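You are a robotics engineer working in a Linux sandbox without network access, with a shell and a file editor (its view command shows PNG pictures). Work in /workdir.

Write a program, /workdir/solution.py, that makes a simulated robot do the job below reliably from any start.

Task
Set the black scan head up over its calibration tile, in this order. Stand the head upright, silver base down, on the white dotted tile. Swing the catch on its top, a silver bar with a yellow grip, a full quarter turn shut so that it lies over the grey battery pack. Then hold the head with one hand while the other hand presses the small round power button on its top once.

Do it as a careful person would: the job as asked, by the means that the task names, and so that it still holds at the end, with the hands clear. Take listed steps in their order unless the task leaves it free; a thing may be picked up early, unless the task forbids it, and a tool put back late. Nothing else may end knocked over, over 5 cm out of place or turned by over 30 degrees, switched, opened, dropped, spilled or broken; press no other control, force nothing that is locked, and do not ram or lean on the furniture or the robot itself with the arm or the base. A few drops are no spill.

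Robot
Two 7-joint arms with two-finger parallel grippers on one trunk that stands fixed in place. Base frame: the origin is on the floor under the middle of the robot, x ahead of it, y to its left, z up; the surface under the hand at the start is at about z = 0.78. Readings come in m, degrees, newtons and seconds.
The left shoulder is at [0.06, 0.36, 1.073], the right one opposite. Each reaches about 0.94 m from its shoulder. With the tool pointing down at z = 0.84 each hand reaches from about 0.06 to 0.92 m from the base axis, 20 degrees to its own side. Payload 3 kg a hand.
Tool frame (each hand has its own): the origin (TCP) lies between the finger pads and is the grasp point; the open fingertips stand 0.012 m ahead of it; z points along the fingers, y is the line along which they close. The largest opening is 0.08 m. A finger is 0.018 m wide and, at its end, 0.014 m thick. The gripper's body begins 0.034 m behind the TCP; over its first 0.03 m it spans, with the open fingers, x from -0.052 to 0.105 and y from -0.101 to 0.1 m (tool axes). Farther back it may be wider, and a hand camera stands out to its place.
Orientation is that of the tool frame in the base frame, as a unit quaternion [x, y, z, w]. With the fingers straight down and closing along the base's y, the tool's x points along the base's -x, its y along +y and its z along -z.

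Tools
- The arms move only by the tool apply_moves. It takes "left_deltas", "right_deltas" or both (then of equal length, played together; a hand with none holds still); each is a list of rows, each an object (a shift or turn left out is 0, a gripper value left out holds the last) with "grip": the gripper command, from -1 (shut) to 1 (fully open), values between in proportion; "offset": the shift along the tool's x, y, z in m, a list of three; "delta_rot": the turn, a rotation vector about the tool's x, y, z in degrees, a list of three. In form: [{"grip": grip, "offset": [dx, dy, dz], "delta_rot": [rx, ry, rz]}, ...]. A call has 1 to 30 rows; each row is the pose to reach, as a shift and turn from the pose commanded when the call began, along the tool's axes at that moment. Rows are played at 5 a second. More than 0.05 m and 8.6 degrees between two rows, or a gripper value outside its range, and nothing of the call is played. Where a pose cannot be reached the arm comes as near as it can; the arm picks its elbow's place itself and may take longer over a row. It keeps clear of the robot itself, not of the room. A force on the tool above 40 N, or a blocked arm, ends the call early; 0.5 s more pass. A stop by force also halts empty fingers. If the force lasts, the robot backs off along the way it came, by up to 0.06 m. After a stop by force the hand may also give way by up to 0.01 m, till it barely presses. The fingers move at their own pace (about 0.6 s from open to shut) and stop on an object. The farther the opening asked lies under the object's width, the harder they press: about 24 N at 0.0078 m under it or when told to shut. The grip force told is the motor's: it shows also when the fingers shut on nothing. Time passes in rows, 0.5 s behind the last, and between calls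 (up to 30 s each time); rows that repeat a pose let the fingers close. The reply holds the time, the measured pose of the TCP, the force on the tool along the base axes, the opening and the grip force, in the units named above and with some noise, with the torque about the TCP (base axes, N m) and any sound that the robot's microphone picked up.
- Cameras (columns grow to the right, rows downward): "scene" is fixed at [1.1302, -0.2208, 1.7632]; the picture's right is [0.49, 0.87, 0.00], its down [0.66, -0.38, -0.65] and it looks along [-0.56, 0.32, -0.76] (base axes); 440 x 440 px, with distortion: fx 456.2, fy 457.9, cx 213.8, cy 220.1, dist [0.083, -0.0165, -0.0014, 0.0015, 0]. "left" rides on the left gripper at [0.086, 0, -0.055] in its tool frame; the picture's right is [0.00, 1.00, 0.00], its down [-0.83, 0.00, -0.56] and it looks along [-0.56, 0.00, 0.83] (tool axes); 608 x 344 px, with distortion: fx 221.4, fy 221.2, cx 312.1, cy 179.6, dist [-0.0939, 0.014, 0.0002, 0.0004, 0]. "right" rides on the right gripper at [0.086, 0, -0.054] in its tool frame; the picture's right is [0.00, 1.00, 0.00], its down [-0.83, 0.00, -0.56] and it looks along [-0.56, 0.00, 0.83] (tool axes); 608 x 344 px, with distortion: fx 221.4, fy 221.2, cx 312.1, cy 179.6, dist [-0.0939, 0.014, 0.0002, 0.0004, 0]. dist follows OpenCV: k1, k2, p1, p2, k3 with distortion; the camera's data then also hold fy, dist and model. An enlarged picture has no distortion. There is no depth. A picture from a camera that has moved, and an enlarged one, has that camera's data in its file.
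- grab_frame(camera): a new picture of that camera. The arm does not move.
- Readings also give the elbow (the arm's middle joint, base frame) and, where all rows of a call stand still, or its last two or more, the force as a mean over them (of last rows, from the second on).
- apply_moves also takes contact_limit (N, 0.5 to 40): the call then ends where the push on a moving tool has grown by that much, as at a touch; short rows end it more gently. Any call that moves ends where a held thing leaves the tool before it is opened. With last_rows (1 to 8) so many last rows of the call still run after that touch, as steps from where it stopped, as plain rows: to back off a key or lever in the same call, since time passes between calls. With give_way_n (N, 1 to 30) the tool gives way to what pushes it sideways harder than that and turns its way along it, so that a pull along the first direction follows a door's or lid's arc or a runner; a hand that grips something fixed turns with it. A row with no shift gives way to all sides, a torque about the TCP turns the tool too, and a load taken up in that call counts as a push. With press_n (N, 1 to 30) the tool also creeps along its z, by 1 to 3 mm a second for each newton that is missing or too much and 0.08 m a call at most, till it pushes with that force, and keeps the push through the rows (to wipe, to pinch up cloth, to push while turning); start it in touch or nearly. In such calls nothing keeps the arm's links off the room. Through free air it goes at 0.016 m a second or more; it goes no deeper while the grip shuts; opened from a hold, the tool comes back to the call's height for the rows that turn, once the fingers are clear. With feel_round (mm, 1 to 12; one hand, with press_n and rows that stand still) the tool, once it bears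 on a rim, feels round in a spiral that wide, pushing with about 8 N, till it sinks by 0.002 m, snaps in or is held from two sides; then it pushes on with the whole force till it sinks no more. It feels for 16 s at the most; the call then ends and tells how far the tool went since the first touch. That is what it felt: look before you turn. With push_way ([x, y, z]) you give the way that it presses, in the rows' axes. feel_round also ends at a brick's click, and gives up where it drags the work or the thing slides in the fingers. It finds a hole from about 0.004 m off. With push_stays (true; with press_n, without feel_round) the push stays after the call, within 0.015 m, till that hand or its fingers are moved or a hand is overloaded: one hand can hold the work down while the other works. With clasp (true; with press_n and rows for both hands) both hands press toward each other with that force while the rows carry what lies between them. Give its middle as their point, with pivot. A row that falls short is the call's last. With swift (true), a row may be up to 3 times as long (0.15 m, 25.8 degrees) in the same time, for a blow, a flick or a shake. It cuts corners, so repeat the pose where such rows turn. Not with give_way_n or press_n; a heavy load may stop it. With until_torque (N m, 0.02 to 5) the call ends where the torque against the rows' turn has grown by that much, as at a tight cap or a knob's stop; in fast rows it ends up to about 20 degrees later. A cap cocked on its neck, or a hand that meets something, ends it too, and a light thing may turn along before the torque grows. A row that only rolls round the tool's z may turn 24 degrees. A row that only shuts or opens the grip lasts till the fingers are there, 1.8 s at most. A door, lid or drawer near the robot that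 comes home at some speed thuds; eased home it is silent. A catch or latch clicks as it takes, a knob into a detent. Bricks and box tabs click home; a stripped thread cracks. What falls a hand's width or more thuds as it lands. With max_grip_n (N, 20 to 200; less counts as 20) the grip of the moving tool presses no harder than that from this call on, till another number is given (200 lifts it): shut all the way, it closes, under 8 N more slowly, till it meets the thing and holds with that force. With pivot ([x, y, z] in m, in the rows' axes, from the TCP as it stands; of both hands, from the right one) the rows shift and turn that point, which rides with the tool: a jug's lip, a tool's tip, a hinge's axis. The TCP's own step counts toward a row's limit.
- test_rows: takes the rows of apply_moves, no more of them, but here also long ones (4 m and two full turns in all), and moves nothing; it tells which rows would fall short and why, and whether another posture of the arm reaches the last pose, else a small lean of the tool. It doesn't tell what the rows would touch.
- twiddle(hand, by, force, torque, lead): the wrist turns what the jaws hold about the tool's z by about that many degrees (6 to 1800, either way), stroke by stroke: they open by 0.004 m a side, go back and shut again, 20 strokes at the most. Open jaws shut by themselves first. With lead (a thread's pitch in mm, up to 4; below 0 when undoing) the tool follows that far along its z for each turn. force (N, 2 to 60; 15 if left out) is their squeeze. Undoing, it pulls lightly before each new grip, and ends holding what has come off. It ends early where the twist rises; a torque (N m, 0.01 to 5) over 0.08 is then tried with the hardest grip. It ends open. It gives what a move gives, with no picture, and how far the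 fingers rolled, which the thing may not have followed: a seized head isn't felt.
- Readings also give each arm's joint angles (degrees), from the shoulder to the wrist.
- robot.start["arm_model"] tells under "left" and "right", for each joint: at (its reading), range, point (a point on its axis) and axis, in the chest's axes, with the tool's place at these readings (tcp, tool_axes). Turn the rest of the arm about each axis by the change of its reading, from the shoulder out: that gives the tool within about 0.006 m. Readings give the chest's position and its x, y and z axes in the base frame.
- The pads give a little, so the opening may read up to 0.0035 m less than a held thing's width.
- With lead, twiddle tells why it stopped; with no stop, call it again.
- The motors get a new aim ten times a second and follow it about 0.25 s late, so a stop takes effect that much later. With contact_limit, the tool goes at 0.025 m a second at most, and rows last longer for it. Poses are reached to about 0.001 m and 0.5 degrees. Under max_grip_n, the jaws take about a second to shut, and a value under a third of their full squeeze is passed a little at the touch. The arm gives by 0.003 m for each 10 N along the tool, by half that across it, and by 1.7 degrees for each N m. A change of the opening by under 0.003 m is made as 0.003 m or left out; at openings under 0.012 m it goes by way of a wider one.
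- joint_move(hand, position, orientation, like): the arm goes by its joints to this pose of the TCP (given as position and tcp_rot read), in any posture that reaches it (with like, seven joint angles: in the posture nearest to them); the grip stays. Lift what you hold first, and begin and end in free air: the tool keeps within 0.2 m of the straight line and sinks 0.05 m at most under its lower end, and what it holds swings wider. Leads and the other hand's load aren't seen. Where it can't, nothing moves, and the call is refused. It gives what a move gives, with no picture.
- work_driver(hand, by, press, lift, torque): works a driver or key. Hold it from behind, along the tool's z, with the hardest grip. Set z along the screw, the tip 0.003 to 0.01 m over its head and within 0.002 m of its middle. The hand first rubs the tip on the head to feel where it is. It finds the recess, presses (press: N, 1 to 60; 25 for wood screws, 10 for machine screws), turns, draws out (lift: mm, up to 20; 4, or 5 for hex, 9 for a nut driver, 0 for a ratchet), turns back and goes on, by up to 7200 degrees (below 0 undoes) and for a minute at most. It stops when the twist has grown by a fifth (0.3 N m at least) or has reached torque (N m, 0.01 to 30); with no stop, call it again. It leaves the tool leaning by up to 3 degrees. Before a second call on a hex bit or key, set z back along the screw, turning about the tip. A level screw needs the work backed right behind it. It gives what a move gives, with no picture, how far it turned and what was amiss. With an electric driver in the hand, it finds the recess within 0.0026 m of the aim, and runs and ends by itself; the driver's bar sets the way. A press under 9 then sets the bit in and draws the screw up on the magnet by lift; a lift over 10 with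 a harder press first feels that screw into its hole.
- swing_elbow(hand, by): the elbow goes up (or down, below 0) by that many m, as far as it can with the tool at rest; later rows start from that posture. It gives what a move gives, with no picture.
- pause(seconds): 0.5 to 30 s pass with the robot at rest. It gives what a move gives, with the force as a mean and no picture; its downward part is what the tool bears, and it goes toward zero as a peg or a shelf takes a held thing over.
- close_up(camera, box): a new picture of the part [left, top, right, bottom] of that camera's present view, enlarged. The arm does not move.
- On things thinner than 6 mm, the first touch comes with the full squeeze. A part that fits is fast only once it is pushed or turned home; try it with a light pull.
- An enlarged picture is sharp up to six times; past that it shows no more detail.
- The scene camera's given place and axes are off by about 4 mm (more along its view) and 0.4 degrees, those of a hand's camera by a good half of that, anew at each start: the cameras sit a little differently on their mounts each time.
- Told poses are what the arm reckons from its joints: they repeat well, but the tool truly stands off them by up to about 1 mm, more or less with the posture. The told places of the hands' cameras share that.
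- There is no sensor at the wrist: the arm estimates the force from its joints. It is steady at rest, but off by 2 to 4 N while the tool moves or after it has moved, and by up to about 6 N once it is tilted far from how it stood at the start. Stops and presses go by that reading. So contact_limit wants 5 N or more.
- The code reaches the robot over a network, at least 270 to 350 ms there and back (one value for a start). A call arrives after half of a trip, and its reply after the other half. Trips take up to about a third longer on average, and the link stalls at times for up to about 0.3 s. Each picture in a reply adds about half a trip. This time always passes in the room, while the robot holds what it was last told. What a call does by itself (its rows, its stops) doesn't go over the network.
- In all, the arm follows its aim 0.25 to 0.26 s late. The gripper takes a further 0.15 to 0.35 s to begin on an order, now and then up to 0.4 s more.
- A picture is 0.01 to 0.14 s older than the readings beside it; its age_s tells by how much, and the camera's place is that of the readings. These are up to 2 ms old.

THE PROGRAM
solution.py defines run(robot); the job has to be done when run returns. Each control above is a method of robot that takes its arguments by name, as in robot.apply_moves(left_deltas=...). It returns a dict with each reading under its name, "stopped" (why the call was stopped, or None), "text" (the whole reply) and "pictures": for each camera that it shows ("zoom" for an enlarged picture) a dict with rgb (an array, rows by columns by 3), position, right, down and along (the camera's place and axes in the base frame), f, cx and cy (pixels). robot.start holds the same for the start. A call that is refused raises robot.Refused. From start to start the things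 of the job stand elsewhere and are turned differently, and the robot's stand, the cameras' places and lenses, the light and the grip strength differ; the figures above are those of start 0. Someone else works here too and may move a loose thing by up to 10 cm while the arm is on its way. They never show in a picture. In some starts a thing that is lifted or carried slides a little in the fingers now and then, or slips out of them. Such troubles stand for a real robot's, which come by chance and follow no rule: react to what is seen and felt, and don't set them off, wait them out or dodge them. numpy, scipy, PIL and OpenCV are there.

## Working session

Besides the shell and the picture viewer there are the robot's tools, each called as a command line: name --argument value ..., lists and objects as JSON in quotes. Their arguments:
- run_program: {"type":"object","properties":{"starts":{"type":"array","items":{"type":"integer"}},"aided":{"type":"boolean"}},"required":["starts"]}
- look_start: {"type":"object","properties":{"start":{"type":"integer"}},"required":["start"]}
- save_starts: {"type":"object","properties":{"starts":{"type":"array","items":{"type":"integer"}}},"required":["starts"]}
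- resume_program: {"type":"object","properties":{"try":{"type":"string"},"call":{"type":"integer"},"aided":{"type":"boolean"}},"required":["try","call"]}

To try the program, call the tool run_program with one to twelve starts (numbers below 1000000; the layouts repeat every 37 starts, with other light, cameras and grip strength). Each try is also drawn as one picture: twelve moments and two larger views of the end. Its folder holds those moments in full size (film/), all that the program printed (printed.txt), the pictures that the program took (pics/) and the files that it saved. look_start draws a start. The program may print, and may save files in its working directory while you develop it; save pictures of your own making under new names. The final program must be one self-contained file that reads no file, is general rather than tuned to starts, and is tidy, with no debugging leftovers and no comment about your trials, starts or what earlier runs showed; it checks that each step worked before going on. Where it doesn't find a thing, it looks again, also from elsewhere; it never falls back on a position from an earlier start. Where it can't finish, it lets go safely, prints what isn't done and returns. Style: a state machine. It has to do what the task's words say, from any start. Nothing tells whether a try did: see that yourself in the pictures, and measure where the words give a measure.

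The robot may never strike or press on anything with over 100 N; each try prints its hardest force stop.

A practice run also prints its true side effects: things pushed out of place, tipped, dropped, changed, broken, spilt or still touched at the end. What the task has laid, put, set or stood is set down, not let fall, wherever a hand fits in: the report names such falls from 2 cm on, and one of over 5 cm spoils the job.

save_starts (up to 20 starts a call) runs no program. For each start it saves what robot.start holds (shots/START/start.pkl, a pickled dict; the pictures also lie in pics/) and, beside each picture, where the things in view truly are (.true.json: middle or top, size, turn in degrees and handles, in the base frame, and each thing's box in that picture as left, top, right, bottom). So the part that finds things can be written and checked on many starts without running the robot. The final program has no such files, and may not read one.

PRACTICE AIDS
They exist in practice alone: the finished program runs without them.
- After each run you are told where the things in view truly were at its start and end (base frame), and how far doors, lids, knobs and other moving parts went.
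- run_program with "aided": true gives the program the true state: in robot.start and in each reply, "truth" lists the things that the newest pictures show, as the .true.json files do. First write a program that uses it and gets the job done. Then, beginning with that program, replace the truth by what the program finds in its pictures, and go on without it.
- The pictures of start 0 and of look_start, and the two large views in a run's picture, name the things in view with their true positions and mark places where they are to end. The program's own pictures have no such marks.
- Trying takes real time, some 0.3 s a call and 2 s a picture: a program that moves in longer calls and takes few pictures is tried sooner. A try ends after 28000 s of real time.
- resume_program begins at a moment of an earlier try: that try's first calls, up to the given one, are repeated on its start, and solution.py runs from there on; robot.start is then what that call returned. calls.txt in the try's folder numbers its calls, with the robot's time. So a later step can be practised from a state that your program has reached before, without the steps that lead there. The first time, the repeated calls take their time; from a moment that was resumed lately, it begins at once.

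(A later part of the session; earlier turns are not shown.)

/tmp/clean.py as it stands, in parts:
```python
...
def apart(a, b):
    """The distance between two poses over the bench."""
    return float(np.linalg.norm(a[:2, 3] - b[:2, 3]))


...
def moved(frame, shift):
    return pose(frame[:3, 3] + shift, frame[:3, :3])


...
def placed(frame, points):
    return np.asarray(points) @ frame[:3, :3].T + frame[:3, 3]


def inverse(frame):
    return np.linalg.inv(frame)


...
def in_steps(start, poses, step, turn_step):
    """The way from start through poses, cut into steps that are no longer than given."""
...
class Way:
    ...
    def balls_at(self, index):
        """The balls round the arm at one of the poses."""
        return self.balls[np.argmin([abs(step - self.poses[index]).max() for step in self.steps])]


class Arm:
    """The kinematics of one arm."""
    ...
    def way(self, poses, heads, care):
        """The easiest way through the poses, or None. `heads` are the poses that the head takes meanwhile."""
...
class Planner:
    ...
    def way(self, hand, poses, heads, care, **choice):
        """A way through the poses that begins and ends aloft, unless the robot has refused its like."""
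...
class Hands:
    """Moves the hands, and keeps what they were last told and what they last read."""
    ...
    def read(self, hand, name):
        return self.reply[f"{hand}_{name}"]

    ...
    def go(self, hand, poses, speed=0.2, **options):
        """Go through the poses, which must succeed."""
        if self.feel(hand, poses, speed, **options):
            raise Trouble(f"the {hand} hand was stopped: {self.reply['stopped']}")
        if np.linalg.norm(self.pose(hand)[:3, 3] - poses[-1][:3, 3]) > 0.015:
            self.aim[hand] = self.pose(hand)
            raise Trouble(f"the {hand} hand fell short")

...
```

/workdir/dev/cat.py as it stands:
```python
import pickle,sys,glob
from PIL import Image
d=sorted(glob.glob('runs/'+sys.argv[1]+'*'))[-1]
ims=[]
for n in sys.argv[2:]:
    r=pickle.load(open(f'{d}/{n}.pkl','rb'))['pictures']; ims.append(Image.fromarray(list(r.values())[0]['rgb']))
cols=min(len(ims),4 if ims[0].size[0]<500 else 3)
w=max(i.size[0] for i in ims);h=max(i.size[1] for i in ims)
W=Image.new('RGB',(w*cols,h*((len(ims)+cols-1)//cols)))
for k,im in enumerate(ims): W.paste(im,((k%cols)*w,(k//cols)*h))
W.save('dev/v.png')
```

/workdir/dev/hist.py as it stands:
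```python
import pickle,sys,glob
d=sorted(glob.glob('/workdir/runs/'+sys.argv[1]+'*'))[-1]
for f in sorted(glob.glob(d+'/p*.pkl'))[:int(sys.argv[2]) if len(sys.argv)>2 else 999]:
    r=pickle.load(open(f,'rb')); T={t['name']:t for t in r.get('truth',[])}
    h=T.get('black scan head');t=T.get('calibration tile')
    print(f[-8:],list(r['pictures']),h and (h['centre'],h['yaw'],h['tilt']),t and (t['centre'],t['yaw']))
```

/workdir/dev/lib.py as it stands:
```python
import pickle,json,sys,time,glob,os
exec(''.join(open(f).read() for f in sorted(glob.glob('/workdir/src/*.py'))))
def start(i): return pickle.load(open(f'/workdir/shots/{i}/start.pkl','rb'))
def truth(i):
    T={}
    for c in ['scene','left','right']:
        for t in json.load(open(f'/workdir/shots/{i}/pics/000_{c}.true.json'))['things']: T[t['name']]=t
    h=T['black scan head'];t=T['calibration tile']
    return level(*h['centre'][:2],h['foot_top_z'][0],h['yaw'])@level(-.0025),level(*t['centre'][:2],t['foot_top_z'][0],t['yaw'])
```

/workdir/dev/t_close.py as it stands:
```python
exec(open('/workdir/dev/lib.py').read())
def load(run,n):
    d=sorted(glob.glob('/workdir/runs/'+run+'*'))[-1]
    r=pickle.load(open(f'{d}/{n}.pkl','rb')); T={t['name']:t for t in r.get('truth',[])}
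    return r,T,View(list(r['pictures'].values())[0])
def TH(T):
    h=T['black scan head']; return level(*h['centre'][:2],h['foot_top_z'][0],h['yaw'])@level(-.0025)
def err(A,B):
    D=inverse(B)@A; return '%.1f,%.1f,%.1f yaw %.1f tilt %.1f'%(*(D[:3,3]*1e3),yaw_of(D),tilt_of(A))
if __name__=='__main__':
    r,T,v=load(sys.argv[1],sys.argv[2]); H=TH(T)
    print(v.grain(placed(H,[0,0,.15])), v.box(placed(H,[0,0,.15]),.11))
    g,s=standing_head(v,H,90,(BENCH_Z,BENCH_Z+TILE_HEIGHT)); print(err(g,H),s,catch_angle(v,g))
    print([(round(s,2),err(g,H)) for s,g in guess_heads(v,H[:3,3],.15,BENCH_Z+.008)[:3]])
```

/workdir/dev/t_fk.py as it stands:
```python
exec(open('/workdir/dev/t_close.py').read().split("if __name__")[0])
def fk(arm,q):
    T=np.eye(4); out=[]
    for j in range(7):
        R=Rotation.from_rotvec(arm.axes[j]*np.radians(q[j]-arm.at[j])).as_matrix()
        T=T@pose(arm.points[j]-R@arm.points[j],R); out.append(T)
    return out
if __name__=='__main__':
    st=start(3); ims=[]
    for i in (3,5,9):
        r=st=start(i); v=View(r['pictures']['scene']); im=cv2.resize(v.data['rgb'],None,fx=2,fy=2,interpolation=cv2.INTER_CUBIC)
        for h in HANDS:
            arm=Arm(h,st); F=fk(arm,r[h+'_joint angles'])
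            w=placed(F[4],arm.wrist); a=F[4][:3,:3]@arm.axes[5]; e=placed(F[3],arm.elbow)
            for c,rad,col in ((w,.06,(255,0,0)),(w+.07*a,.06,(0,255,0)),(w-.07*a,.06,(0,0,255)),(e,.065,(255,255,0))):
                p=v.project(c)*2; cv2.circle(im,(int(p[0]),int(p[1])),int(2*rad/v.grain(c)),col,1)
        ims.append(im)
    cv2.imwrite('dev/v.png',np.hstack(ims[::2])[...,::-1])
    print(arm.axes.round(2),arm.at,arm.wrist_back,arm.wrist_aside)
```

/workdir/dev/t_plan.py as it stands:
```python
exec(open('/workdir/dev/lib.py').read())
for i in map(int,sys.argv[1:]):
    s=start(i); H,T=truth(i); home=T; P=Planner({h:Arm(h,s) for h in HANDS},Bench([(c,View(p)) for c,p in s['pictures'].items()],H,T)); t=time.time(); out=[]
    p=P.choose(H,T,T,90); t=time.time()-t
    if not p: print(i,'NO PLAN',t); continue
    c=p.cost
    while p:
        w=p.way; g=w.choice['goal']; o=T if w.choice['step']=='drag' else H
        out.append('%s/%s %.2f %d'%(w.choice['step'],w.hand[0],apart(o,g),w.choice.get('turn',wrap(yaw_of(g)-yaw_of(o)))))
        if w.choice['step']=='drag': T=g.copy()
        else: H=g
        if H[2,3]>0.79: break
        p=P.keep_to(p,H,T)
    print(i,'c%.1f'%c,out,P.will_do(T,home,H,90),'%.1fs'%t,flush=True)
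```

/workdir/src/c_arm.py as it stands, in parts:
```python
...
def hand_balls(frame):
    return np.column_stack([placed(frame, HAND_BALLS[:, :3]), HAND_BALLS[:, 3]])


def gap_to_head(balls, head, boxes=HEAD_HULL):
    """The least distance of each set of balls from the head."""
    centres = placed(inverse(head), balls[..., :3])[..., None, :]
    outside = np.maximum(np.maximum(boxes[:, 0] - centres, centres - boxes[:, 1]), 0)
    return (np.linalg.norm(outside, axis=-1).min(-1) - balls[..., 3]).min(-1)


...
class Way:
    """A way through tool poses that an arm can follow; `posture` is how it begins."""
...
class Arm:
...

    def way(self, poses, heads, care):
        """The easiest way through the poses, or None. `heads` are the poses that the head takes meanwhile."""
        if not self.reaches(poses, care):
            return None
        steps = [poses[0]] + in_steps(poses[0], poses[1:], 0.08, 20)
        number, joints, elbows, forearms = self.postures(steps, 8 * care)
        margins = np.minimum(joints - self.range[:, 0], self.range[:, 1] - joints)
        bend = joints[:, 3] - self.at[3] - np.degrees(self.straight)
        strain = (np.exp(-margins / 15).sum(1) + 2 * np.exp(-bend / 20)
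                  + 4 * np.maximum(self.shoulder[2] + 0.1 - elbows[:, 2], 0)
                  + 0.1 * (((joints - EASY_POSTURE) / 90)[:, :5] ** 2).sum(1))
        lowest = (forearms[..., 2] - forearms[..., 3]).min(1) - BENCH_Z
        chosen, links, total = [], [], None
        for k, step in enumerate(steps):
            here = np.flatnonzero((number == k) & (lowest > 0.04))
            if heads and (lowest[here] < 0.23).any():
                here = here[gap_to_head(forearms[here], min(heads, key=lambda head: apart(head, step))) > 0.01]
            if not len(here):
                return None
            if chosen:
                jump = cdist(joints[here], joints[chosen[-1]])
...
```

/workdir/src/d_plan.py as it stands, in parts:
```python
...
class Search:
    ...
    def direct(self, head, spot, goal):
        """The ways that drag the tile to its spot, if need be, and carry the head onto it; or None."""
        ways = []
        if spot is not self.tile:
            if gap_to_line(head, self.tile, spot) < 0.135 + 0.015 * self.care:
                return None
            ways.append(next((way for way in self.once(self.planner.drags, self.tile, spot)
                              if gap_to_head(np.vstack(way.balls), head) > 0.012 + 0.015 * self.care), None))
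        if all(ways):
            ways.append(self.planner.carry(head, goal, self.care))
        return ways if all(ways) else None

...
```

```bash
cd /workdir; python3 dev/hist.py 016_start40 | awk '{k=$3 $4 $5 $6 $7 $8 $9 $10 $11; if (k!=p) print; p=k}'; python3 - <<'E'
import re
L=open('/workdir/runs/016_start40/raw.txt').read().split('\n')
on=False
for l in L:
    m=re.match(r'(\d+) ',l)
    if m: n=int(m.group(1)); on=26<=n<=37 or 104<=n<=124 or 137<=n<=145
    if on: print(re.sub(r"[()']|position, |ft_force, |joint angles, |grip_force, |opening, ","",l)[:200])
E
```

```text
p001.pkl ['zoom'] ([0.387, 0.344, 0.868], 60.0, 0) ([0.527, 0.894, 0.788], 179.0)
p016.pkl ['left'] ([0.388, 0.344, 0.896], 61.0, 1) ([0.527, 0.894, 0.788], 179.0)
p018.pkl ['left'] ([0.386, 0.221, 0.895], 31.0, 1) ([0.527, 0.894, 0.788], 179.0)
p024.pkl ['left'] ([0.387, 0.221, 0.868], 31.0, 0) ([0.527, 0.894, 0.788], 179.0)
p039.pkl ['left'] ([0.386, 0.197, 0.868], 18.0, 0) ([0.514, 0.437, 0.788], -180.0)
p056.pkl ['left'] ([0.386, 0.197, 0.868], 18.0, 0) ([0.51, 0.408, 0.788], 179.0)
p074.pkl ['left'] ([0.386, 0.198, 0.895], 18.0, 1) ([0.51, 0.408, 0.788], 179.0)
p076.pkl ['left'] ([0.444, 0.291, 0.894], 11.0, 1) ([0.51, 0.408, 0.788], 179.0)
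p084.pkl ['left'] ([0.517, 0.41, 0.894], 3.0, 1) ([0.51, 0.408, 0.788], 179.0)
p090.pkl ['left'] ([0.518, 0.411, 0.884], 2.0, 0) ([0.51, 0.408, 0.788], 179.0)
p102.pkl ['left'] ([0.521, 0.411, 0.884], 0.0, 0) ([0.51, 0.407, 0.788], 179.0)
p129.pkl ['zoom'] ([0.521, 0.411, 0.884], 0.0, 0) None
p146.pkl ['left'] ([0.682, 0.57, 0.868], -84.0, 0) ([0.529, 0.897, 0.788], 178.0)
p166.pkl ['left'] ([0.682, 0.57, 0.868], -84.0, 0) ([0.512, 0.408, 0.788], 178.0)
p180.pkl ['left'] ([0.682, 0.57, 0.898], -84.0, 1) ([0.512, 0.408, 0.788], 178.0)
p182.pkl ['left'] ([0.616, 0.504, 0.894], -50.0, 1) ([0.512, 0.408, 0.788], 178.0)
p189.pkl ['left'] ([0.616, 0.502, 0.868], -50.0, 0) ([0.512, 0.408, 0.788], 178.0)
p205.pkl ['left'] ([0.617, 0.503, 0.897], -49.0, 0) ([0.512, 0.408, 0.788], 178.0)
p207.pkl ['left'] ([0.607, 0.493, 0.895], -45.0, 1) ([0.512, 0.408, 0.788], 178.0)
p210.pkl ['left'] ([0.513, 0.393, 0.895], 1.0, 1) ([0.512, 0.408, 0.788], 178.0)
p216.pkl ['left'] ([0.514, 0.393, 0.884], 1.0, 0) ([0.512, 0.408, 0.788], 178.0)
p226.pkl ['left'] ([0.531, 0.893, 0.884], 1.0, 0) ([0.528, 0.897, 0.788], 178.0)
26 joint_move {hand: left} stopped=None
    [position, [0.4768, 0.8188, 1.16], ft_force, [1.3, 1.7, -1.7], opening, 0.0799, grip_force, 0.0, joint angles, [-0.3, -2.0, -43.3, 114.8, -28.4, 46.4, -123.4]]
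28 apply_moves {left_deltas: 4} stopped=None
    [position, [0.5136, 0.8595, 1.0145], ft_force, [-0.2, 2.9, -1.4], opening, 0.0518, grip_force, 0.2, joint angles, [-8.4, 20.4, -39.8, 114.3, -13.9, 26.9, -128.7]]
31 apply_moves {left_deltas: 8} stopped=None
    [position, [0.525, 0.8982, 0.8401], ft_force, [0.4, 4.0, 0.1], opening, 0.0518, grip_force, 0.1, joint angles, [-20.5, 44.3, -29.5, 106.1, -5.0, 11.9, -129.7]]
32 apply_moves {left_deltas: 10, contact_limit: 7} stopped=stopped in row 10 left hand: the force on the tool changed by as much as was asked; the commanded pose now lies on the rows line, as far alon
    [position, [0.5251, 0.8986, 0.8095], ft_force, [-0.2, 3.0, -0.4], opening, 0.0518, grip_force, 0.0, joint angles, [-21.7, 48.1, -28.4, 104.7, -5.0, 9.6, -128.5]]
33 apply_moves {left_deltas: 4, press_n: 15} stopped=None
    [position, [0.5253, 0.8985, 0.8092], ft_force, [-2.4, 0.3, 15.1], opening, 0.0518, grip_force, 0.1, joint angles, [-21.7, 48.3, -28.5, 104.7, -5.1, 9.2, -128.3]]
34 apply_moves {left_deltas: 30, press_n: 15} stopped=None
    [position, [0.5171, 0.6379, 0.8103], ft_force, [0.3, 7.7, 14.7], opening, 0.0518, grip_force, 0.5, joint angles, [25.3, 38.0, -49.4, 138.5, -6.3, 3.3, -103.8]]
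35 apply_moves {left_deltas: 25, press_n: 15} stopped=stopped in row 23 left hand: the arm was blocked hand on something outside; the commanded pose is now the measured one
    [position, [0.5112, 0.4418, 0.8108], ft_force, [1.5, 0.6, 1.2], opening, 0.0518, grip_force, 0.0, joint angles, [60.1, 34.9, -57.7, 147.0, -4.0, 13.5, -84.7]]
36 apply_moves {left_deltas: 2} stopped=None
    [position, [0.5113, 0.4419, 0.8108], ft_force, [2.2, 1.1, -0.2], opening, 0.0799, grip_force, 0.1, joint angles, [60.0, 34.9, -57.7, 147.0, -4.0, 13.5, -84.6]]
37 apply_moves {left_deltas: 16} stopped=None
    [position, [0.5055, 0.3826, 1.0153], ft_force, [2.1, 1.1, -2.2], opening, 0.0799, grip_force, 0.0, joint angles, [120.1, 29.9, -115.0, 144.9, -3.9, 46.6, -91.1]]
104 joint_move {hand: left} stopped=None
    [position, [0.3599, 0.3856, 1.4325], ft_force, [0.9, 0.7, -1.2], opening, 0.0799, grip_force, 0.1, joint angles, [0.1, -30.4, -2.7, 92.6, -1.4, 117.7, 5.9]]
105 joint_move {hand: right} stopped=None
    [position, [0.3653, 0.3194, 1.16], ft_force, [1.1, -1.4, 0.4], opening, 0.0799, grip_force, 0.0, joint angles, [91.4, 28.9, -22.5, 77.0, -35.5, 65.3, -95.4]]
107 apply_moves {right_deltas: 5} stopped=None
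    [position, [0.4065, 0.4111, 1.0209], ft_force, [1.1, -0.6, 1.5], opening, 0.0799, grip_force, 0.0, joint angles, [81.0, 62.3, -18.3, 39.7, -29.0, 67.8, -97.6]]
109 apply_moves {right_deltas: 4} stopped=None
    [position, [0.4075, 0.4109, 0.938], ft_force, [0.3, -2.4, 1.7], opening, 0.0799, grip_force, 0.0, joint angles, [90.7, 70.2, -32.0, 49.3, -46.6, 59.9, -74.7]]
111 apply_moves {right_deltas: 1} stopped=None
    [position, [0.4127, 0.4107, 0.9356], ft_force, [-0.2, -1.0, 1.4], opening, 0.0799, grip_force, 0.0, joint angles, [90.0, 70.8, -31.8, 48.5, -46.4, 59.7, -75.1]]
112 apply_moves {right_deltas: 2, contact_limit: 8} stopped=None
    [position, [0.4552, 0.4105, 0.9194], ft_force, [-0.8, -2.0, 0.9], opening, 0.0799, grip_force, 0.0, joint angles, [83.0, 78.8, -31.2, 35.2, -44.6, 60.4, -79.1]]
113 apply_moves {right_deltas: 2} stopped=None
    [position, [0.4551, 0.4107, 0.9198], ft_force, [-0.2, -1.8, 1.0], opening, 0.0742, grip_force, 28.9, joint angles, [83.1, 78.7, -31.2, 35.2, -44.6, 60.4, -79.1]]
114 joint_move {hand: left} stopped=None
    [position, [0.5925, 0.4449, 1.1604], ft_force, [0.7, 0.9, -0.5], opening, 0.0799, grip_force, 0.0, joint angles, [-23.6, 16.7, 12.9, 81.7, 6.7, 110.4, -159.1]]
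116 apply_moves {left_deltas: 4} stopped=None
    [position, [0.5961, 0.4431, 1.0147], ft_force, [-0.5, -0.5, -0.6], opening, 0.0, grip_force, 22.3, joint angles, [-23.3, 20.1, 12.6, 98.3, 5.6, 90.3, -161.8]]
117 apply_moves {left_deltas: 4} stopped=None
    [position, [0.5694, 0.4288, 0.9697], ft_force, [2.1, -0.3, -0.8], opening, 0.0, grip_force, 22.9, joint angles, [-23.1, 17.9, 12.9, 108.5, 6.3, 82.3, -162.3]]
118 apply_moves {left_deltas: 17, contact_limit: 13, last_rows: 1} stopped=stopped in row 17 left hand: the force on the tool changed by as much as was asked; the commanded pose now lies on the rows l
    [position, [0.5704, 0.4288, 0.9526], ft_force, [-0.6, 0.6, 1.9], opening, 0.0, grip_force, 22.7, joint angles, [-23.0, 19.3, 12.8, 109.1, 6.0, 80.2, -162.4]]
    heard: click
119 apply_moves {left_deltas: 11} stopped=None
    [position, [0.5658, 0.4289, 1.1601], ft_force, [0.7, 0.7, -0.1], opening, 0.0, grip_force, 22.7, joint angles, [-23.6, 10.4, 13.1, 90.3, 7.5, 107.7, -159.4]]
120 apply_moves {left_deltas: 2} stopped=None
    [position, [0.5658, 0.4289, 1.1599], ft_force, [0.7, 0.5, 0.1], opening, 0.0799, grip_force, 0.0, joint angles, [-23.6, 10.5, 13.1, 90.2, 7.5, 107.8, -159.4]]
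121 apply_moves {right_deltas: 2} stopped=None
    [position, [0.4551, 0.4107, 0.9198], ft_force, [0.1, -1.3, 1.2], opening, 0.0799, grip_force, 0.1, joint angles, [83.1, 78.7, -31.2, 35.2, -44.6, 60.4, -79.1]]
122 apply_moves {right_deltas: 8} stopped=None
    [position, [0.4096, 0.41, 0.9628], ft_force, [0.7, -1.8, 1.2], opening, 0.0799, grip_force, 0.0, joint angles, [87.9, 65.4, -27.2, 50.0, -42.6, 59.9, -81.0]]
123 apply_moves {right_deltas: 2} stopped=None
    [position, [0.4095, 0.4102, 0.9629], ft_force, [0.6, -1.8, 1.0], opening, 0.0799, grip_force, 0.0, joint angles, [87.9, 65.4, -27.2, 50.0, -42.6, 59.9, -81.0]]
124 apply_moves {right_deltas: 7} stopped=None
    [position, [0.4094, 0.4102, 0.963], ft_force, [0.6, -1.8, 1.1], opening, 0.0799, grip_force, 0.0, joint angles, [87.9, 65.4, -27.2, 50.0, -42.6, 59.9, -81.0]]
137 joint_move {hand: right} stopped=None
    [position, [0.42, -0.36, 1.2929], ft_force, [0.8, 1.0, 0.0], opening, 0.0799, grip_force, 0.1, joint angles, [0.1, -34.5, -8.8, 120.9, 17.6, 93.2, -89.5]]
138 joint_move {hand: left} stopped=None
    [position, [0.5075, 0.2769, 1.1605], ft_force, [0.5, 0.5, -0.4], opening, 0.0799, grip_force, 0.2, joint angles, [112.5, 58.7, -113.6, 122.4, 20.0, 80.5, 74.3]]
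140 apply_moves {left_deltas: 15} stopped=None
    [position, [0.507, 0.3169, 0.8284], ft_force, [-0.6, 1.7, -0.9], opening, 0.0601, grip_force, 0.1, joint angles, [95.7, 62.0, -70.1, 139.4, 44.6, 41.5, 78.2]]
141 apply_moves {left_deltas: 1, contact_limit: 8} stopped=None
    [position, [0.5074, 0.3167, 0.7977], ft_force, [0.1, 0.5, -1.4], opening, 0.0601, grip_force, 0.1, joint angles, [92.3, 63.2, -65.2, 137.7, 46.7, 39.2, 78.6]]
142 apply_moves {left_deltas: 30} stopped=None
    [position, [0.5144, 0.5543, 0.7978], ft_force, [-2.9, -0.5, 0.3], opening, 0.0601, grip_force, 0.1, joint angles, [56.6, 58.1, -58.1, 137.9, 55.0, 16.9, 46.2]]
143 apply_moves {left_deltas: 30} stopped=None
    [position, [0.5227, 0.793, 0.7976], ft_force, [0.7, 0.6, -0.8], opening, 0.0601, grip_force, 0.0, joint angles, [14.8, 59.4, -49.7, 115.9, 53.7, 11.5, 22.9]]
144 apply_moves {left_deltas: 5} stopped=None
    [position, [0.5244, 0.8331, 0.7975], ft_force, [-0.2, 0.5, -1.8], opening, 0.0601, grip_force, 0.1, joint angles, [9.5, 61.9, -49.6, 110.1, 54.3, 13.5, 20.3]]
145 apply_moves {left_deltas: 18} stopped=None
    [position, [0.5236, 0.7637, 1.1586], ft_force, [0.9, 1.6, -1.4], opening, 0.0601, grip_force, 0.0, joint angles, [47.3, 46.3, -99.5, 114.2, 31.2, 49.9, 28.0]]
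```

View /workdir/runs/016_start40/film.png

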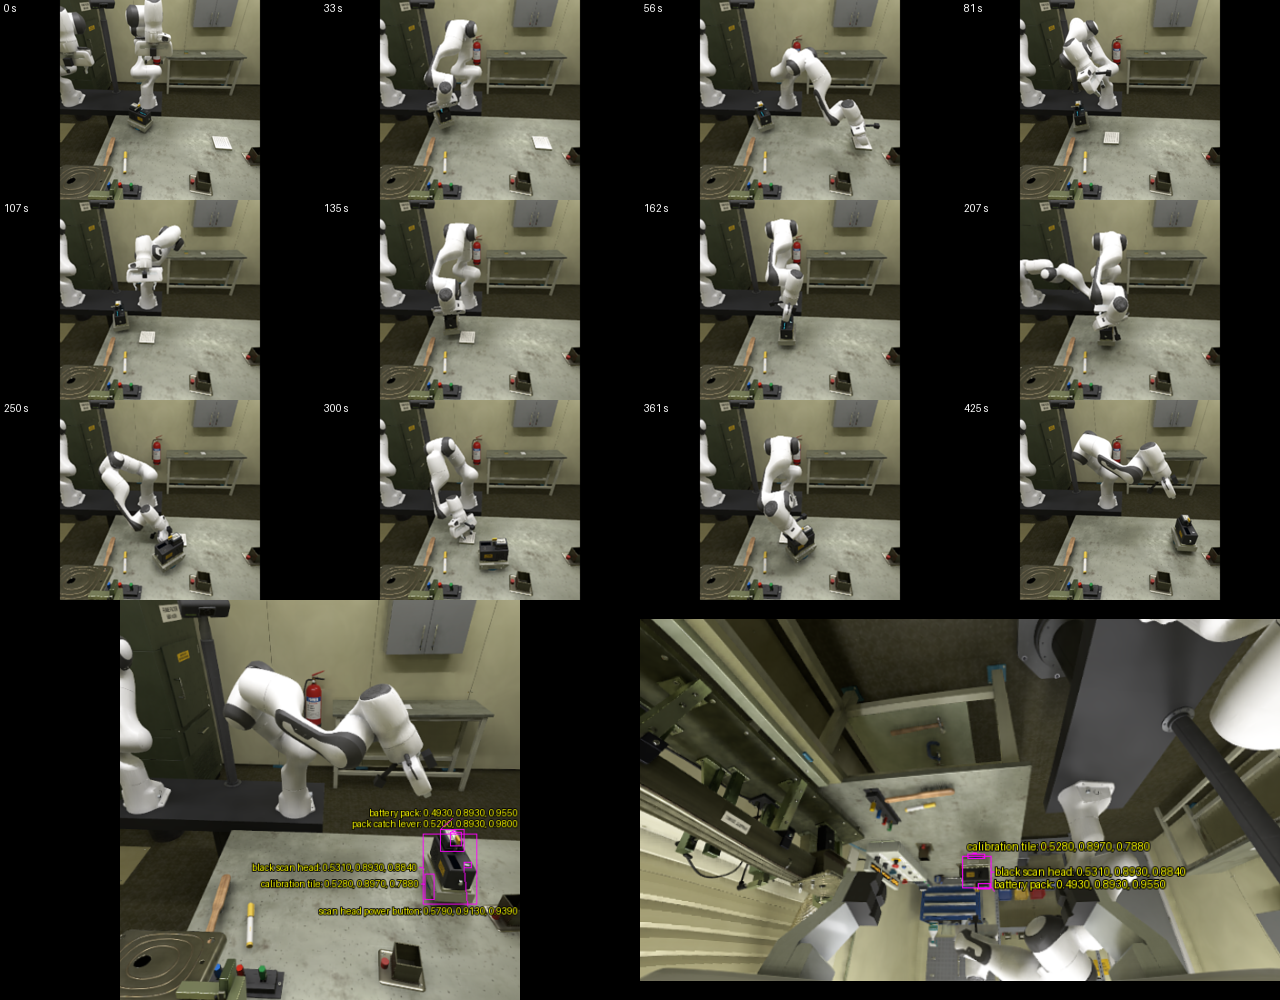

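```bash
cd /workdir; cat > dev/ex10.py <<'E'

import pickle
def run(robot):
    h=Hands(robot); a=h.aim['left']
    for k in range(8):
        h.go('left',[moved(a,np.array([0.017,0.5165,0])*(k+1)/13)],0.04)
        r=robot.grab_frame(camera='scene'); pickle.dump(r,open('s%d.pkl'%k,'wb')); T={t['name']:t for t in r['truth']}
        r=robot.grab_frame(camera='left'); pickle.dump(r,open('l%d.pkl'%k,'wb')); T.update({t['name']:t for t in r['truth']})
        x=T.get('black scan head'); t=T.get('calibration tile')
        print(h.read('left','position'),h.read('left','ft_force'),h.read('left','joint angles'),x and (x['centre'],x['yaw'],x['tilt']),t and (t['centre'],t['yaw']))
E
cat /tmp/clean.py dev/ex10.py > solution.py
```

```text
(no output)
```

resume_program --try "016_start40" --call 141 --aided true

```text
start 40: the program ran to its end; ended at 268 s after 24 calls; force stops 1, the hardest at 40 N; side effects: calibration tile was pushed out of place; scan head is still touched; picture: runs/017_start40/film.png
truly, at the start (base frame, m): black scan head middle [0.387, 0.344, 0.868], turned 60.0 degrees; calibration tile middle [0.527, 0.894, 0.788], turned 179.0 degrees; pack catch lever middle [0.399, 0.339, 0.964], turned to 90.0 degrees (shut 0.0, open 90.0); scan head power button middle [0.395, 0.395, 0.923], slid to -0.0 (shut 0.0, open 0.002); battery pack middle [0.369, 0.311, 0.939], turned 60.0 degrees
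truly, at the end (base frame, m): black scan head middle [0.658, 0.611, 0.868], turned -73.0 degrees; calibration tile middle [0.51, 0.41, 0.788], turned 179.0 degrees; pack catch lever middle [0.654, 0.622, 0.964], turned to 0.0 degrees (shut 0.0, open 90.0); scan head power button middle [0.69, 0.57, 0.923], slid to -0.0 (shut 0.0, open 0.002); battery pack middle [0.646, 0.647, 0.939], turned -73.0 degrees; red thread cap middle [0.796, 0.669, 0.796], turned -96.0 degrees; welded bracket middle [0.8, 0.71, 0.815], turned -96.0 degrees; marker pen middle [0.7, 0.3, 0.789], turned -168.0 degrees; red thread cap middle [0.63, 1.009, 0.796], turned -83.0 degrees; large go gauge pin middle [0.855, 0.37, 0.817], turned 180.0 degrees; welded bracket middle [0.625, 1.05, 0.815], turned -83.0 degrees
truly, parts that move: pack catch lever turns from 0 (shut) to 90 (open) degrees: 90 at the start, -0 to 90 on the way, 0 at the end; scan head power button slides from 0 (shut) to 2 (open) mm: -0 at the start, -0 to 1.5 on the way, -0 at the end; parts scale tare button slides from 0 (shut) to 2 (open) mm: -0 at the start, -0 to -0 on the way, -0 at the end; reset button slides from 0 (shut) to 4 (open) mm: -0 at the start, -0 to -0 on the way, -0 at the end; hatch down button slides from 0 (shut) to 4 (open) mm: -0 at the start, -0 to -0 on the way, -0 at the end
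[0.5106, 0.3467, 0.8658] [1.0, 1.1, 2.8] [96.2, 59.7, -76.0, 141.8, 41.7, 41.5, 74.8] ([0.607, 0.408, 0.877], 1.0, 11) ([0.51, 0.409, 0.788], 179.0)
[0.5116, 0.3868, 0.8665] [-3.3, -3.3, 4.7] [91.6, 58.4, -75.5, 143.3, 42.4, 37.5, 70.1] ([0.617, 0.428, 0.876], -15.0, 9) ([0.51, 0.41, 0.788], 179.0)
[0.5133, 0.4263, 0.8638] [-0.1, -2.5, 0.2] [85.8, 57.1, -74.1, 143.9, 43.1, 33.0, 65.2] ([0.617, 0.45, 0.868], -27.0, 0) ([0.51, 0.41, 0.788], 179.0)
[0.5151, 0.466, 0.8635] [-1.0, -2.0, 0.6] [79.7, 55.8, -72.9, 144.0, 43.7, 28.9, 60.6] ([0.623, 0.488, 0.868], -32.0, 0) ([0.51, 0.41, 0.788], 179.0)
[0.5161, 0.5063, 0.8638] [-3.2, -2.8, 1.3] [73.1, 54.9, -71.6, 143.2, 45.1, 25.6, 55.2] ([0.63, 0.525, 0.868], -40.0, 0) ([0.51, 0.41, 0.788], 179.0)
[0.5175, 0.5458, 0.8638] [-1.8, -1.7, -0.8] [65.9, 53.4, -69.9, 141.9, 45.3, 22.3, 50.5] ([0.638, 0.56, 0.868], -50.0, 0) ([0.51, 0.41, 0.788], 179.0)
[0.5185, 0.5859, 0.8634] [-1.5, 0.7, -1.1] [58.3, 52.2, -67.9, 139.9, 45.4, 19.6, 46.3] ([0.648, 0.591, 0.868], -60.0, 0) ([0.51, 0.41, 0.788], 179.0)
[0.5202, 0.6257, 0.8628] [-3.1, -2.4, -0.6] [50.4, 51.2, -65.6, 137.2, 45.3, 17.0, 42.0] ([0.658, 0.611, 0.868], -73.0, 0) ([0.51, 0.41, 0.788], 179.0)
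```

```bash
cd /workdir; cat > solution.py <<'E'
def run(robot):
    r=robot.grab_frame(camera='scene'); T={t['name']:t for t in r['truth']}; x=T['black scan head']; print(x['centre'],x['yaw'],x['tilt'],robot.start['stopped'])
E
```

```text
(no output)
```

resume_program --try "016_start40" --call 137 --aided true

```text
start 40: the program ran to its end; ended at 233 s after 1 calls; force stops 0; side effects: calibration tile was pushed out of place; picture: runs/018_start40/film.png
truly, at the start (base frame, m): black scan head middle [0.387, 0.344, 0.868], turned 60.0 degrees; calibration tile middle [0.527, 0.894, 0.788], turned 179.0 degrees; pack catch lever middle [0.399, 0.339, 0.964], turned to 90.0 degrees (shut 0.0, open 90.0); scan head power button middle [0.395, 0.395, 0.923], slid to -0.0 (shut 0.0, open 0.002); battery pack middle [0.369, 0.311, 0.939], turned 60.0 degrees
truly, at the end (base frame, m): black scan head middle [0.585, 0.388, 0.881], turned 31.0 degrees; calibration tile middle [0.51, 0.409, 0.788], turned 179.0 degrees; pack catch lever middle [0.604, 0.382, 0.975], turned to 0.0 degrees (shut 0.0, open 90.0); scan head power button middle [0.632, 0.428, 0.923], slid to -0.0 (shut 0.0, open 0.002); battery pack middle [0.574, 0.368, 0.958], turned 31.0 degrees; marker pen middle [0.7, 0.3, 0.789], turned -168.0 degrees; wire brush middle [0.67, 0.195, 0.8], turned -176.0 degrees; large go gauge pin middle [0.855, 0.37, 0.817], turned 180.0 degrees
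truly, parts that move: pack catch lever turns from 0 (shut) to 90 (open) degrees: 90 at the start, -0 to 90 on the way, 0 at the end; scan head power button slides from 0 (shut) to 2 (open) mm: -0 at the start, -0 to 1.5 on the way, -0 at the end; parts scale tare button slides from 0 (shut) to 2 (open) mm: -0 at the start, -0 to -0 on the way, -0 at the end; reset button slides from 0 (shut) to 4 (open) mm: -0 at the start, -0 to -0 on the way, -0 at the end; hatch down button slides from 0 (shut) to 4 (open) mm: -0 at the start, -0 to -0 on the way, -0 at the end
[0.585, 0.388, 0.881] 31.0 17 None
```

```bash
cd /workdir; cat > dev/t_mn.py <<'E'
exec(open('/workdir/dev/t_fk.py').read().split("if __name__=='__main__':\n    st")[0])
np.set_printoptions(precision=1,suppress=True,linewidth=200)
arm=Arm('left',start(3))
def tcp(q): return fk(arm,q)[6]@inverse(arm.to_rest)
def jac(q):
    F=fk(arm,q); p=tcp(q)[:3,3]
    return np.array([np.r_[np.cross(F[j][:3,:3]@arm.axes[j],p-placed(F[j],arm.points[j])),F[j][:3,:3]@arm.axes[j]] for j in range(7)]).T
def follow(q,goal):
    q=np.array(q,float)
    for s in in_steps(tcp(q),[goal],0.005,1):
        for _ in range(2):
            T=tcp(q); e=np.r_[s[:3,3]-T[:3,3],Rotation.from_matrix(s[:3,:3]@T[:3,:3].T).as_rotvec()]
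            q+=np.degrees(np.linalg.pinv(jac(q))@e)
    return q
print(arm.range.T)
seqs=[[[-0.3,-2.0,-43.3,114.8,-28.4,46.4,-123.4],[-8.4,20.4,-39.8,114.3,-13.9,26.9,-128.7],[-21.7,48.3,-28.5,104.7,-5.1,9.2,-128.3],[25.3,38.0,-49.4,138.5,-6.3,3.3,-103.8],[60.1,34.9,-57.7,147.0,-4.0,13.5,-84.7],[120.1,29.9,-115.0,144.9,-3.9,46.6,-91.1]],
[[112.5,58.7,-113.6,122.4,20.0,80.5,74.3],[95.7,62.0,-70.1,139.4,44.6,41.5,78.2],[56.6,58.1,-58.1,137.9,55.0,16.9,46.2],[14.8,59.4,-49.7,115.9,53.7,11.5,22.9],[47.3,46.3,-99.5,114.2,31.2,49.9,28.0]]]
for S in seqs:
    q=S[0]
    for b in S[1:]:
        q=follow(q,tcp(b)); print(q,b)
    w=arm.way([tcp(b) for b in S],[],1.0); 
    if w:
      for k,b in enumerate(S):
        F=fk(arm,b); print('  planned wrist - actual',(w.balls_at(k)[-2,:3]-placed(F[4],arm.wrist))*1e3,(w.balls_at(k)[-1,:3]-placed(F[4],arm.wrist)+.07*F[4][:3,:3]@arm.axes[5])*1e3)
E
python3 dev/t_mn.py
```

```text
[[-164.  -99. -164.    6. -164.  -33. -209.]
 [ 164.   99.  164.  174.  164.  179.  119.]]
[  -8.    20.5  -40.2  114.3  -13.5   26.9 -128.9] [-8.4, 20.4, -39.8, 114.3, -13.9, 26.9, -128.7]
[ -21.5   48.4  -28.7  104.7   -4.5    9.2 -128.7] [-21.7, 48.3, -28.5, 104.7, -5.1, 9.2, -128.3]
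[  26.2   38.6  -49.5  138.6   -1.5    3.2 -107.6] [25.3, 38.0, -49.4, 138.5, -6.3, 3.3, -103.8]
[ 62.3  36.9 -58.3 147.    4.   13.5 -90.5] [60.1, 34.9, -57.7, 147.0, -4.0, 13.5, -84.7]
[ 116.4   34.5 -111.3  144.9    3.    46.6  -96.3] [120.1, 29.9, -115.0, 144.9, -3.9, 46.6, -91.1]
  planned wrist - actual [-0.3  0.5  0.3] [-0.7  0.3  0.1]
  planned wrist - actual [-2.2  3.1  1.7] [-5.   1.6  0.7]
  planned wrist - actual [-11.   21.1  11.6] [-30.2  13.9   6.5]
  planned wrist - actual [14.7 55.  32.7] [-36.1  66.4  36.4]
  planned wrist - actual [30.3 44.  26.9] [-10.6  65.9  37. ]
  planned wrist - actual [11.  31.5 18.6] [-18.1  39.9  21.6]
[ 95.5  61.6 -70.  139.5  44.1  41.2  78.6] [95.7, 62.0, -70.1, 139.4, 44.6, 41.5, 78.2]
[ 56.1  57.4 -57.8 138.1  53.7  16.3  47.1] [56.6, 58.1, -58.1, 137.9, 55.0, 16.9, 46.2]
[ 14.4  58.9 -49.3 116.1  52.5  11.1  23.7] [14.8, 59.4, -49.7, 115.9, 53.7, 11.5, 22.9]
[ 47.6  45.2 -99.3 114.3  29.8  49.4  28.9] [47.3, 46.3, -99.5, 114.2, 31.2, 49.9, 28.0]
  planned wrist - actual [-0.3  0.8  0.6] [-1.1  0.7  0.4]
  planned wrist - actual [-1.1  7.4  4.8] [-8.2  6.7  4.2]
  planned wrist - actual [-16.1  21.6  13.8] [-36.5  11.1   6.5]
  planned wrist - actual [-40.7  32.5  20.3] [-71.3   5.6   2.3]
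  planned wrist - actual [-40.8  43.8  27.6] [-82.   16.9   9.4]
```

```bash
cd /workdir; cat > dev/ed.py <<'E'
def sub(f,a,b):
    f='/workdir/'+f; s=open(f).read(); assert s.count(a)==1,(f,s.count(a),a); open(f,'w').write(s.replace(a,b))
def between(f,a,b,new):
    f='/workdir/'+f; s=open(f).read(); i=s.index(a); j=s.index(b,i) if b else len(s); open(f,'w').write(s[:i]+new+s[j:])
E
python3 - <<'E'
exec(open('/workdir/dev/ed.py').read())
f='src/c_arm.py'
between(f,"    def way(self, poses, heads, care):","        if not self.reaches",'''    def way(self, poses, heads, care):
        """The way through the poses from the best first posture, or None.

        From there on the robot moves its joints as little as it can. `heads` are the poses that
        the head takes meanwhile.
        """
''')
between(f,"        chosen, links, total = [], [], None",None,'''        tracks, costs = [np.flatnonzero(number == 0)], 0.0
        for k, step in enumerate(steps):
            here = np.flatnonzero(number == k)
            if not len(here):
                return None
            jumps = cdist(joints[tracks[-1]], joints[here])
            now, jump = here[jumps.argmin(1)], jumps.min(1)
            clear = lowest[now] > 0.04
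            if heads and lowest[now].min() < 0.23:
                clear &= gap_to_head(forearms[now], min(heads, key=lambda head: apart(head, step))) > 0.01 + 0.01 * care
            costs = costs + np.where(clear & (jump < 55), strain[now] + (jump / 60) ** 2, np.inf)
            tracks.append(now)
            if not np.isfinite(costs.min()):
                return None
        picks = [track[costs.argmin()] for track in tracks[1:]]
        balls = [np.vstack([hand_balls(step), forearms[pick]]) for step, pick in zip(steps, picks)]
        return Way(self.hand, poses, costs.min() / len(steps), joints[picks[0]], steps, balls)
''')
sub('src/d_plan.py',"head) > 0.012 + 0.015 * self.care)","head) > 0.02 + 0.015 * self.care)")
E
cat >> dev/t_mn.py <<'E'
      q=w.posture
      for k,b in enumerate(S):
        q=follow(q,tcp(b)); F=fk(arm,q); print('  planned - minnorm',(w.balls_at(k)[-1,:3]-placed(F[4],arm.wrist)+.07*F[4][:3,:3]@arm.axes[5])*1e3)
E
python3 dev/t_mn.py | grep minnorm; seq 0 36 | OMP_NUM_THREADS=1 OPENBLAS_NUM_THREADS=1 xargs -P 2 -n 5 python3 dev/t_plan.py | sort -n
```

```text
  planned - minnorm [ 0. -0.  0.]
  planned - minnorm [ 0.7 -0.6 -0.3]
  planned - minnorm [ 1.  -1.5 -0.9]
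  planned - minnorm [-0.2 -2.7 -1.6]
  planned - minnorm [-1.3 -3.4 -2. ]
  planned - minnorm [-4.  10.5  5.7]
  planned - minnorm [-0. -0. -0.]
  planned - minnorm [-0.5  0.4  0.3]
  planned - minnorm [-2.3  0.7  0.4]
  planned - minnorm [-1.5 -0.  -0. ]
  planned - minnorm [ 0.7 -0.   0. ]
0 c4.2 ['drag/l 0.12 0', 'carry/l 0.41 4'] True 0.6s
1 c0.8 ['carry/l 0.29 118'] True 0.6s
2 c6.1 ['carry/l 0.08 -30', 'drag/l 0.18 10', 'carry/l 0.29 64'] True 2.1s
3 c7.1 ['carry/l 0.32 30', 'drag/l 0.54 0', 'carry/l 0.20 -88'] True 4.5s
4 c6.0 ['slide/l 0.19 60', 'drag/l 0.15 -20', 'carry/l 0.28 51'] True 2.4s
5 c7.1 ['carry/l 0.19 -30', 'drag/l 0.21 20', 'carry/l 0.29 13'] True 5.2s
6 c4.2 ['drag/l 0.09 -10', 'carry/l 0.45 104'] True 0.5s
7 c0.9 ['carry/r 0.29 -18'] True 0.7s
8 c1.6 ['carry/l 0.21 56'] True 0.2s
9 c0.8 ['carry/l 0.27 56'] True 0.4s
10 c0.8 ['carry/l 0.22 19'] True 0.7s
11 c1.2 ['carry/r 0.28 20'] True 0.3s
12 c4.5 ['drag/l 0.12 -9', 'carry/l 0.25 127'] True 2.3s
13 c2.0 ['carry/r 0.00 -30', 'carry/l 0.31 -16'] True 4.3s
14 c3.2 ['drag/l 0.03 0', 'carry/r 0.18 -5'] True 0.9s
15 c4.0 ['carry/r 0.12 -30', 'drag/l 0.03 0', 'carry/l 0.24 14'] True 3.9s
16 c5.1 ['drag/l 0.30 -20', 'carry/r 0.25 60'] True 1.5s
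17 c2.6 ['drag/r 0.03 0', 'carry/l 0.29 81'] True 1.0s
18 c2.5 ['drag/l 0.03 0', 'carry/r 0.43 20'] True 3.5s
19 c0.9 ['carry/l 0.22 71'] True 0.5s
20 c7.0 ['slide/l 0.22 30', 'drag/r 0.18 0', 'carry/l 0.24 44'] True 7.0s
21 c5.4 ['drag/l 0.12 -19', 'carry/r 0.24 -22'] True 2.5s
22 c3.1 ['slide/l 0.19 0', 'carry/r 0.23 -30'] True 8.0s
23 c7.0 ['slide/l 0.22 0', 'drag/l 0.18 -20', 'carry/r 0.23 -60'] True 4.3s
24 c2.7 ['drag/l 0.03 0', 'carry/l 0.28 150'] True 0.6s
25 c2.6 ['drag/l 0.03 0', 'carry/l 0.28 46'] True 0.7s
26 c6.0 ['carry/l 0.12 0', 'drag/l 0.30 10', 'carry/r 0.23 -35'] True 2.9s
27 c2.8 ['slide/r 0.13 30', 'carry/l 0.32 6'] True 2.3s
28 c2.6 ['drag/l 0.03 0', 'carry/l 0.28 117'] True 2.1s
29 c5.2 ['drag/l 0.21 20', 'carry/l 0.53 32'] True 0.8s
30 c5.2 ['drag/l 0.27 -10', 'carry/r 0.21 1'] True 2.1s
31 c8.0 ['carry/l 0.30 90', 'drag/l 0.24 -20', 'carry/l 0.26 -70'] True 2.6s
32 c6.6 ['carry/r 0.08 60', 'drag/l 0.18 20', 'carry/l 0.43 70'] True 1.9s
33 c5.2 ['drag/l 0.15 10', 'carry/l 0.22 37'] True 4.6s
34 c1.5 ['carry/l 0.30 23'] True 0.2s
35 c0.9 ['carry/r 0.19 -25'] True 1.5s
36 c4.6 ['drag/r 0.09 -20', 'carry/l 0.23 82'] True 2.9s
```

```bash
cd /workdir; ls runs/016_start38/p01[5-9]* runs/016_start40/p07[5-9]*; python3 dev/cat.py 016_start38 p016 p018 p019; cp dev/v.png dev/v1.png; python3 dev/cat.py 016_start40 p075 p077 p079 p181 p182 p042; python3 -c "
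from PIL import Image
a,b=Image.open('dev/v1.png'),Image.open('dev/v.png'); W=Image.new('RGB',(a.size[0],a.size[1]+b.size[1])); W.paste(a,(0,0)); W.paste(b,(0,a.size[1])); W.save('dev/v.png')"
```

```text
runs/016_start38/p015.pkl
runs/016_start38/p017.pkl
runs/016_start38/p018.pkl
runs/016_start38/p019.pkl
runs/016_start40/p076.pkl
runs/016_start40/p077.pkl
runs/016_start40/p078.pkl
runs/016_start40/p079.pklTraceback (most recent call last):
  File "/workdir/dev/cat.py", line 6, in <module>
    r=pickle.load(open(f'{d}/{n}.pkl','rb'))['pictures']; ims.append(Image.fromarray(list(r.values())[0]['rgb']))
                  ~~~~^^^^^^^^^^^^^^^^^^^^^
FileNotFoundError: [Errno 2] No such file or directory: 'runs/016_start38/p016.pkl'
Traceback (most recent call last):
  File "/workdir/dev/cat.py", line 6, in <module>
    r=pickle.load(open(f'{d}/{n}.pkl','rb'))['pictures']; ims.append(Image.fromarray(list(r.values())[0]['rgb']))
                  ~~~~^^^^^^^^^^^^^^^^^^^^^
FileNotFoundError: [Errno 2] No such file or directory: 'runs/016_start40/p075.pkl'
```

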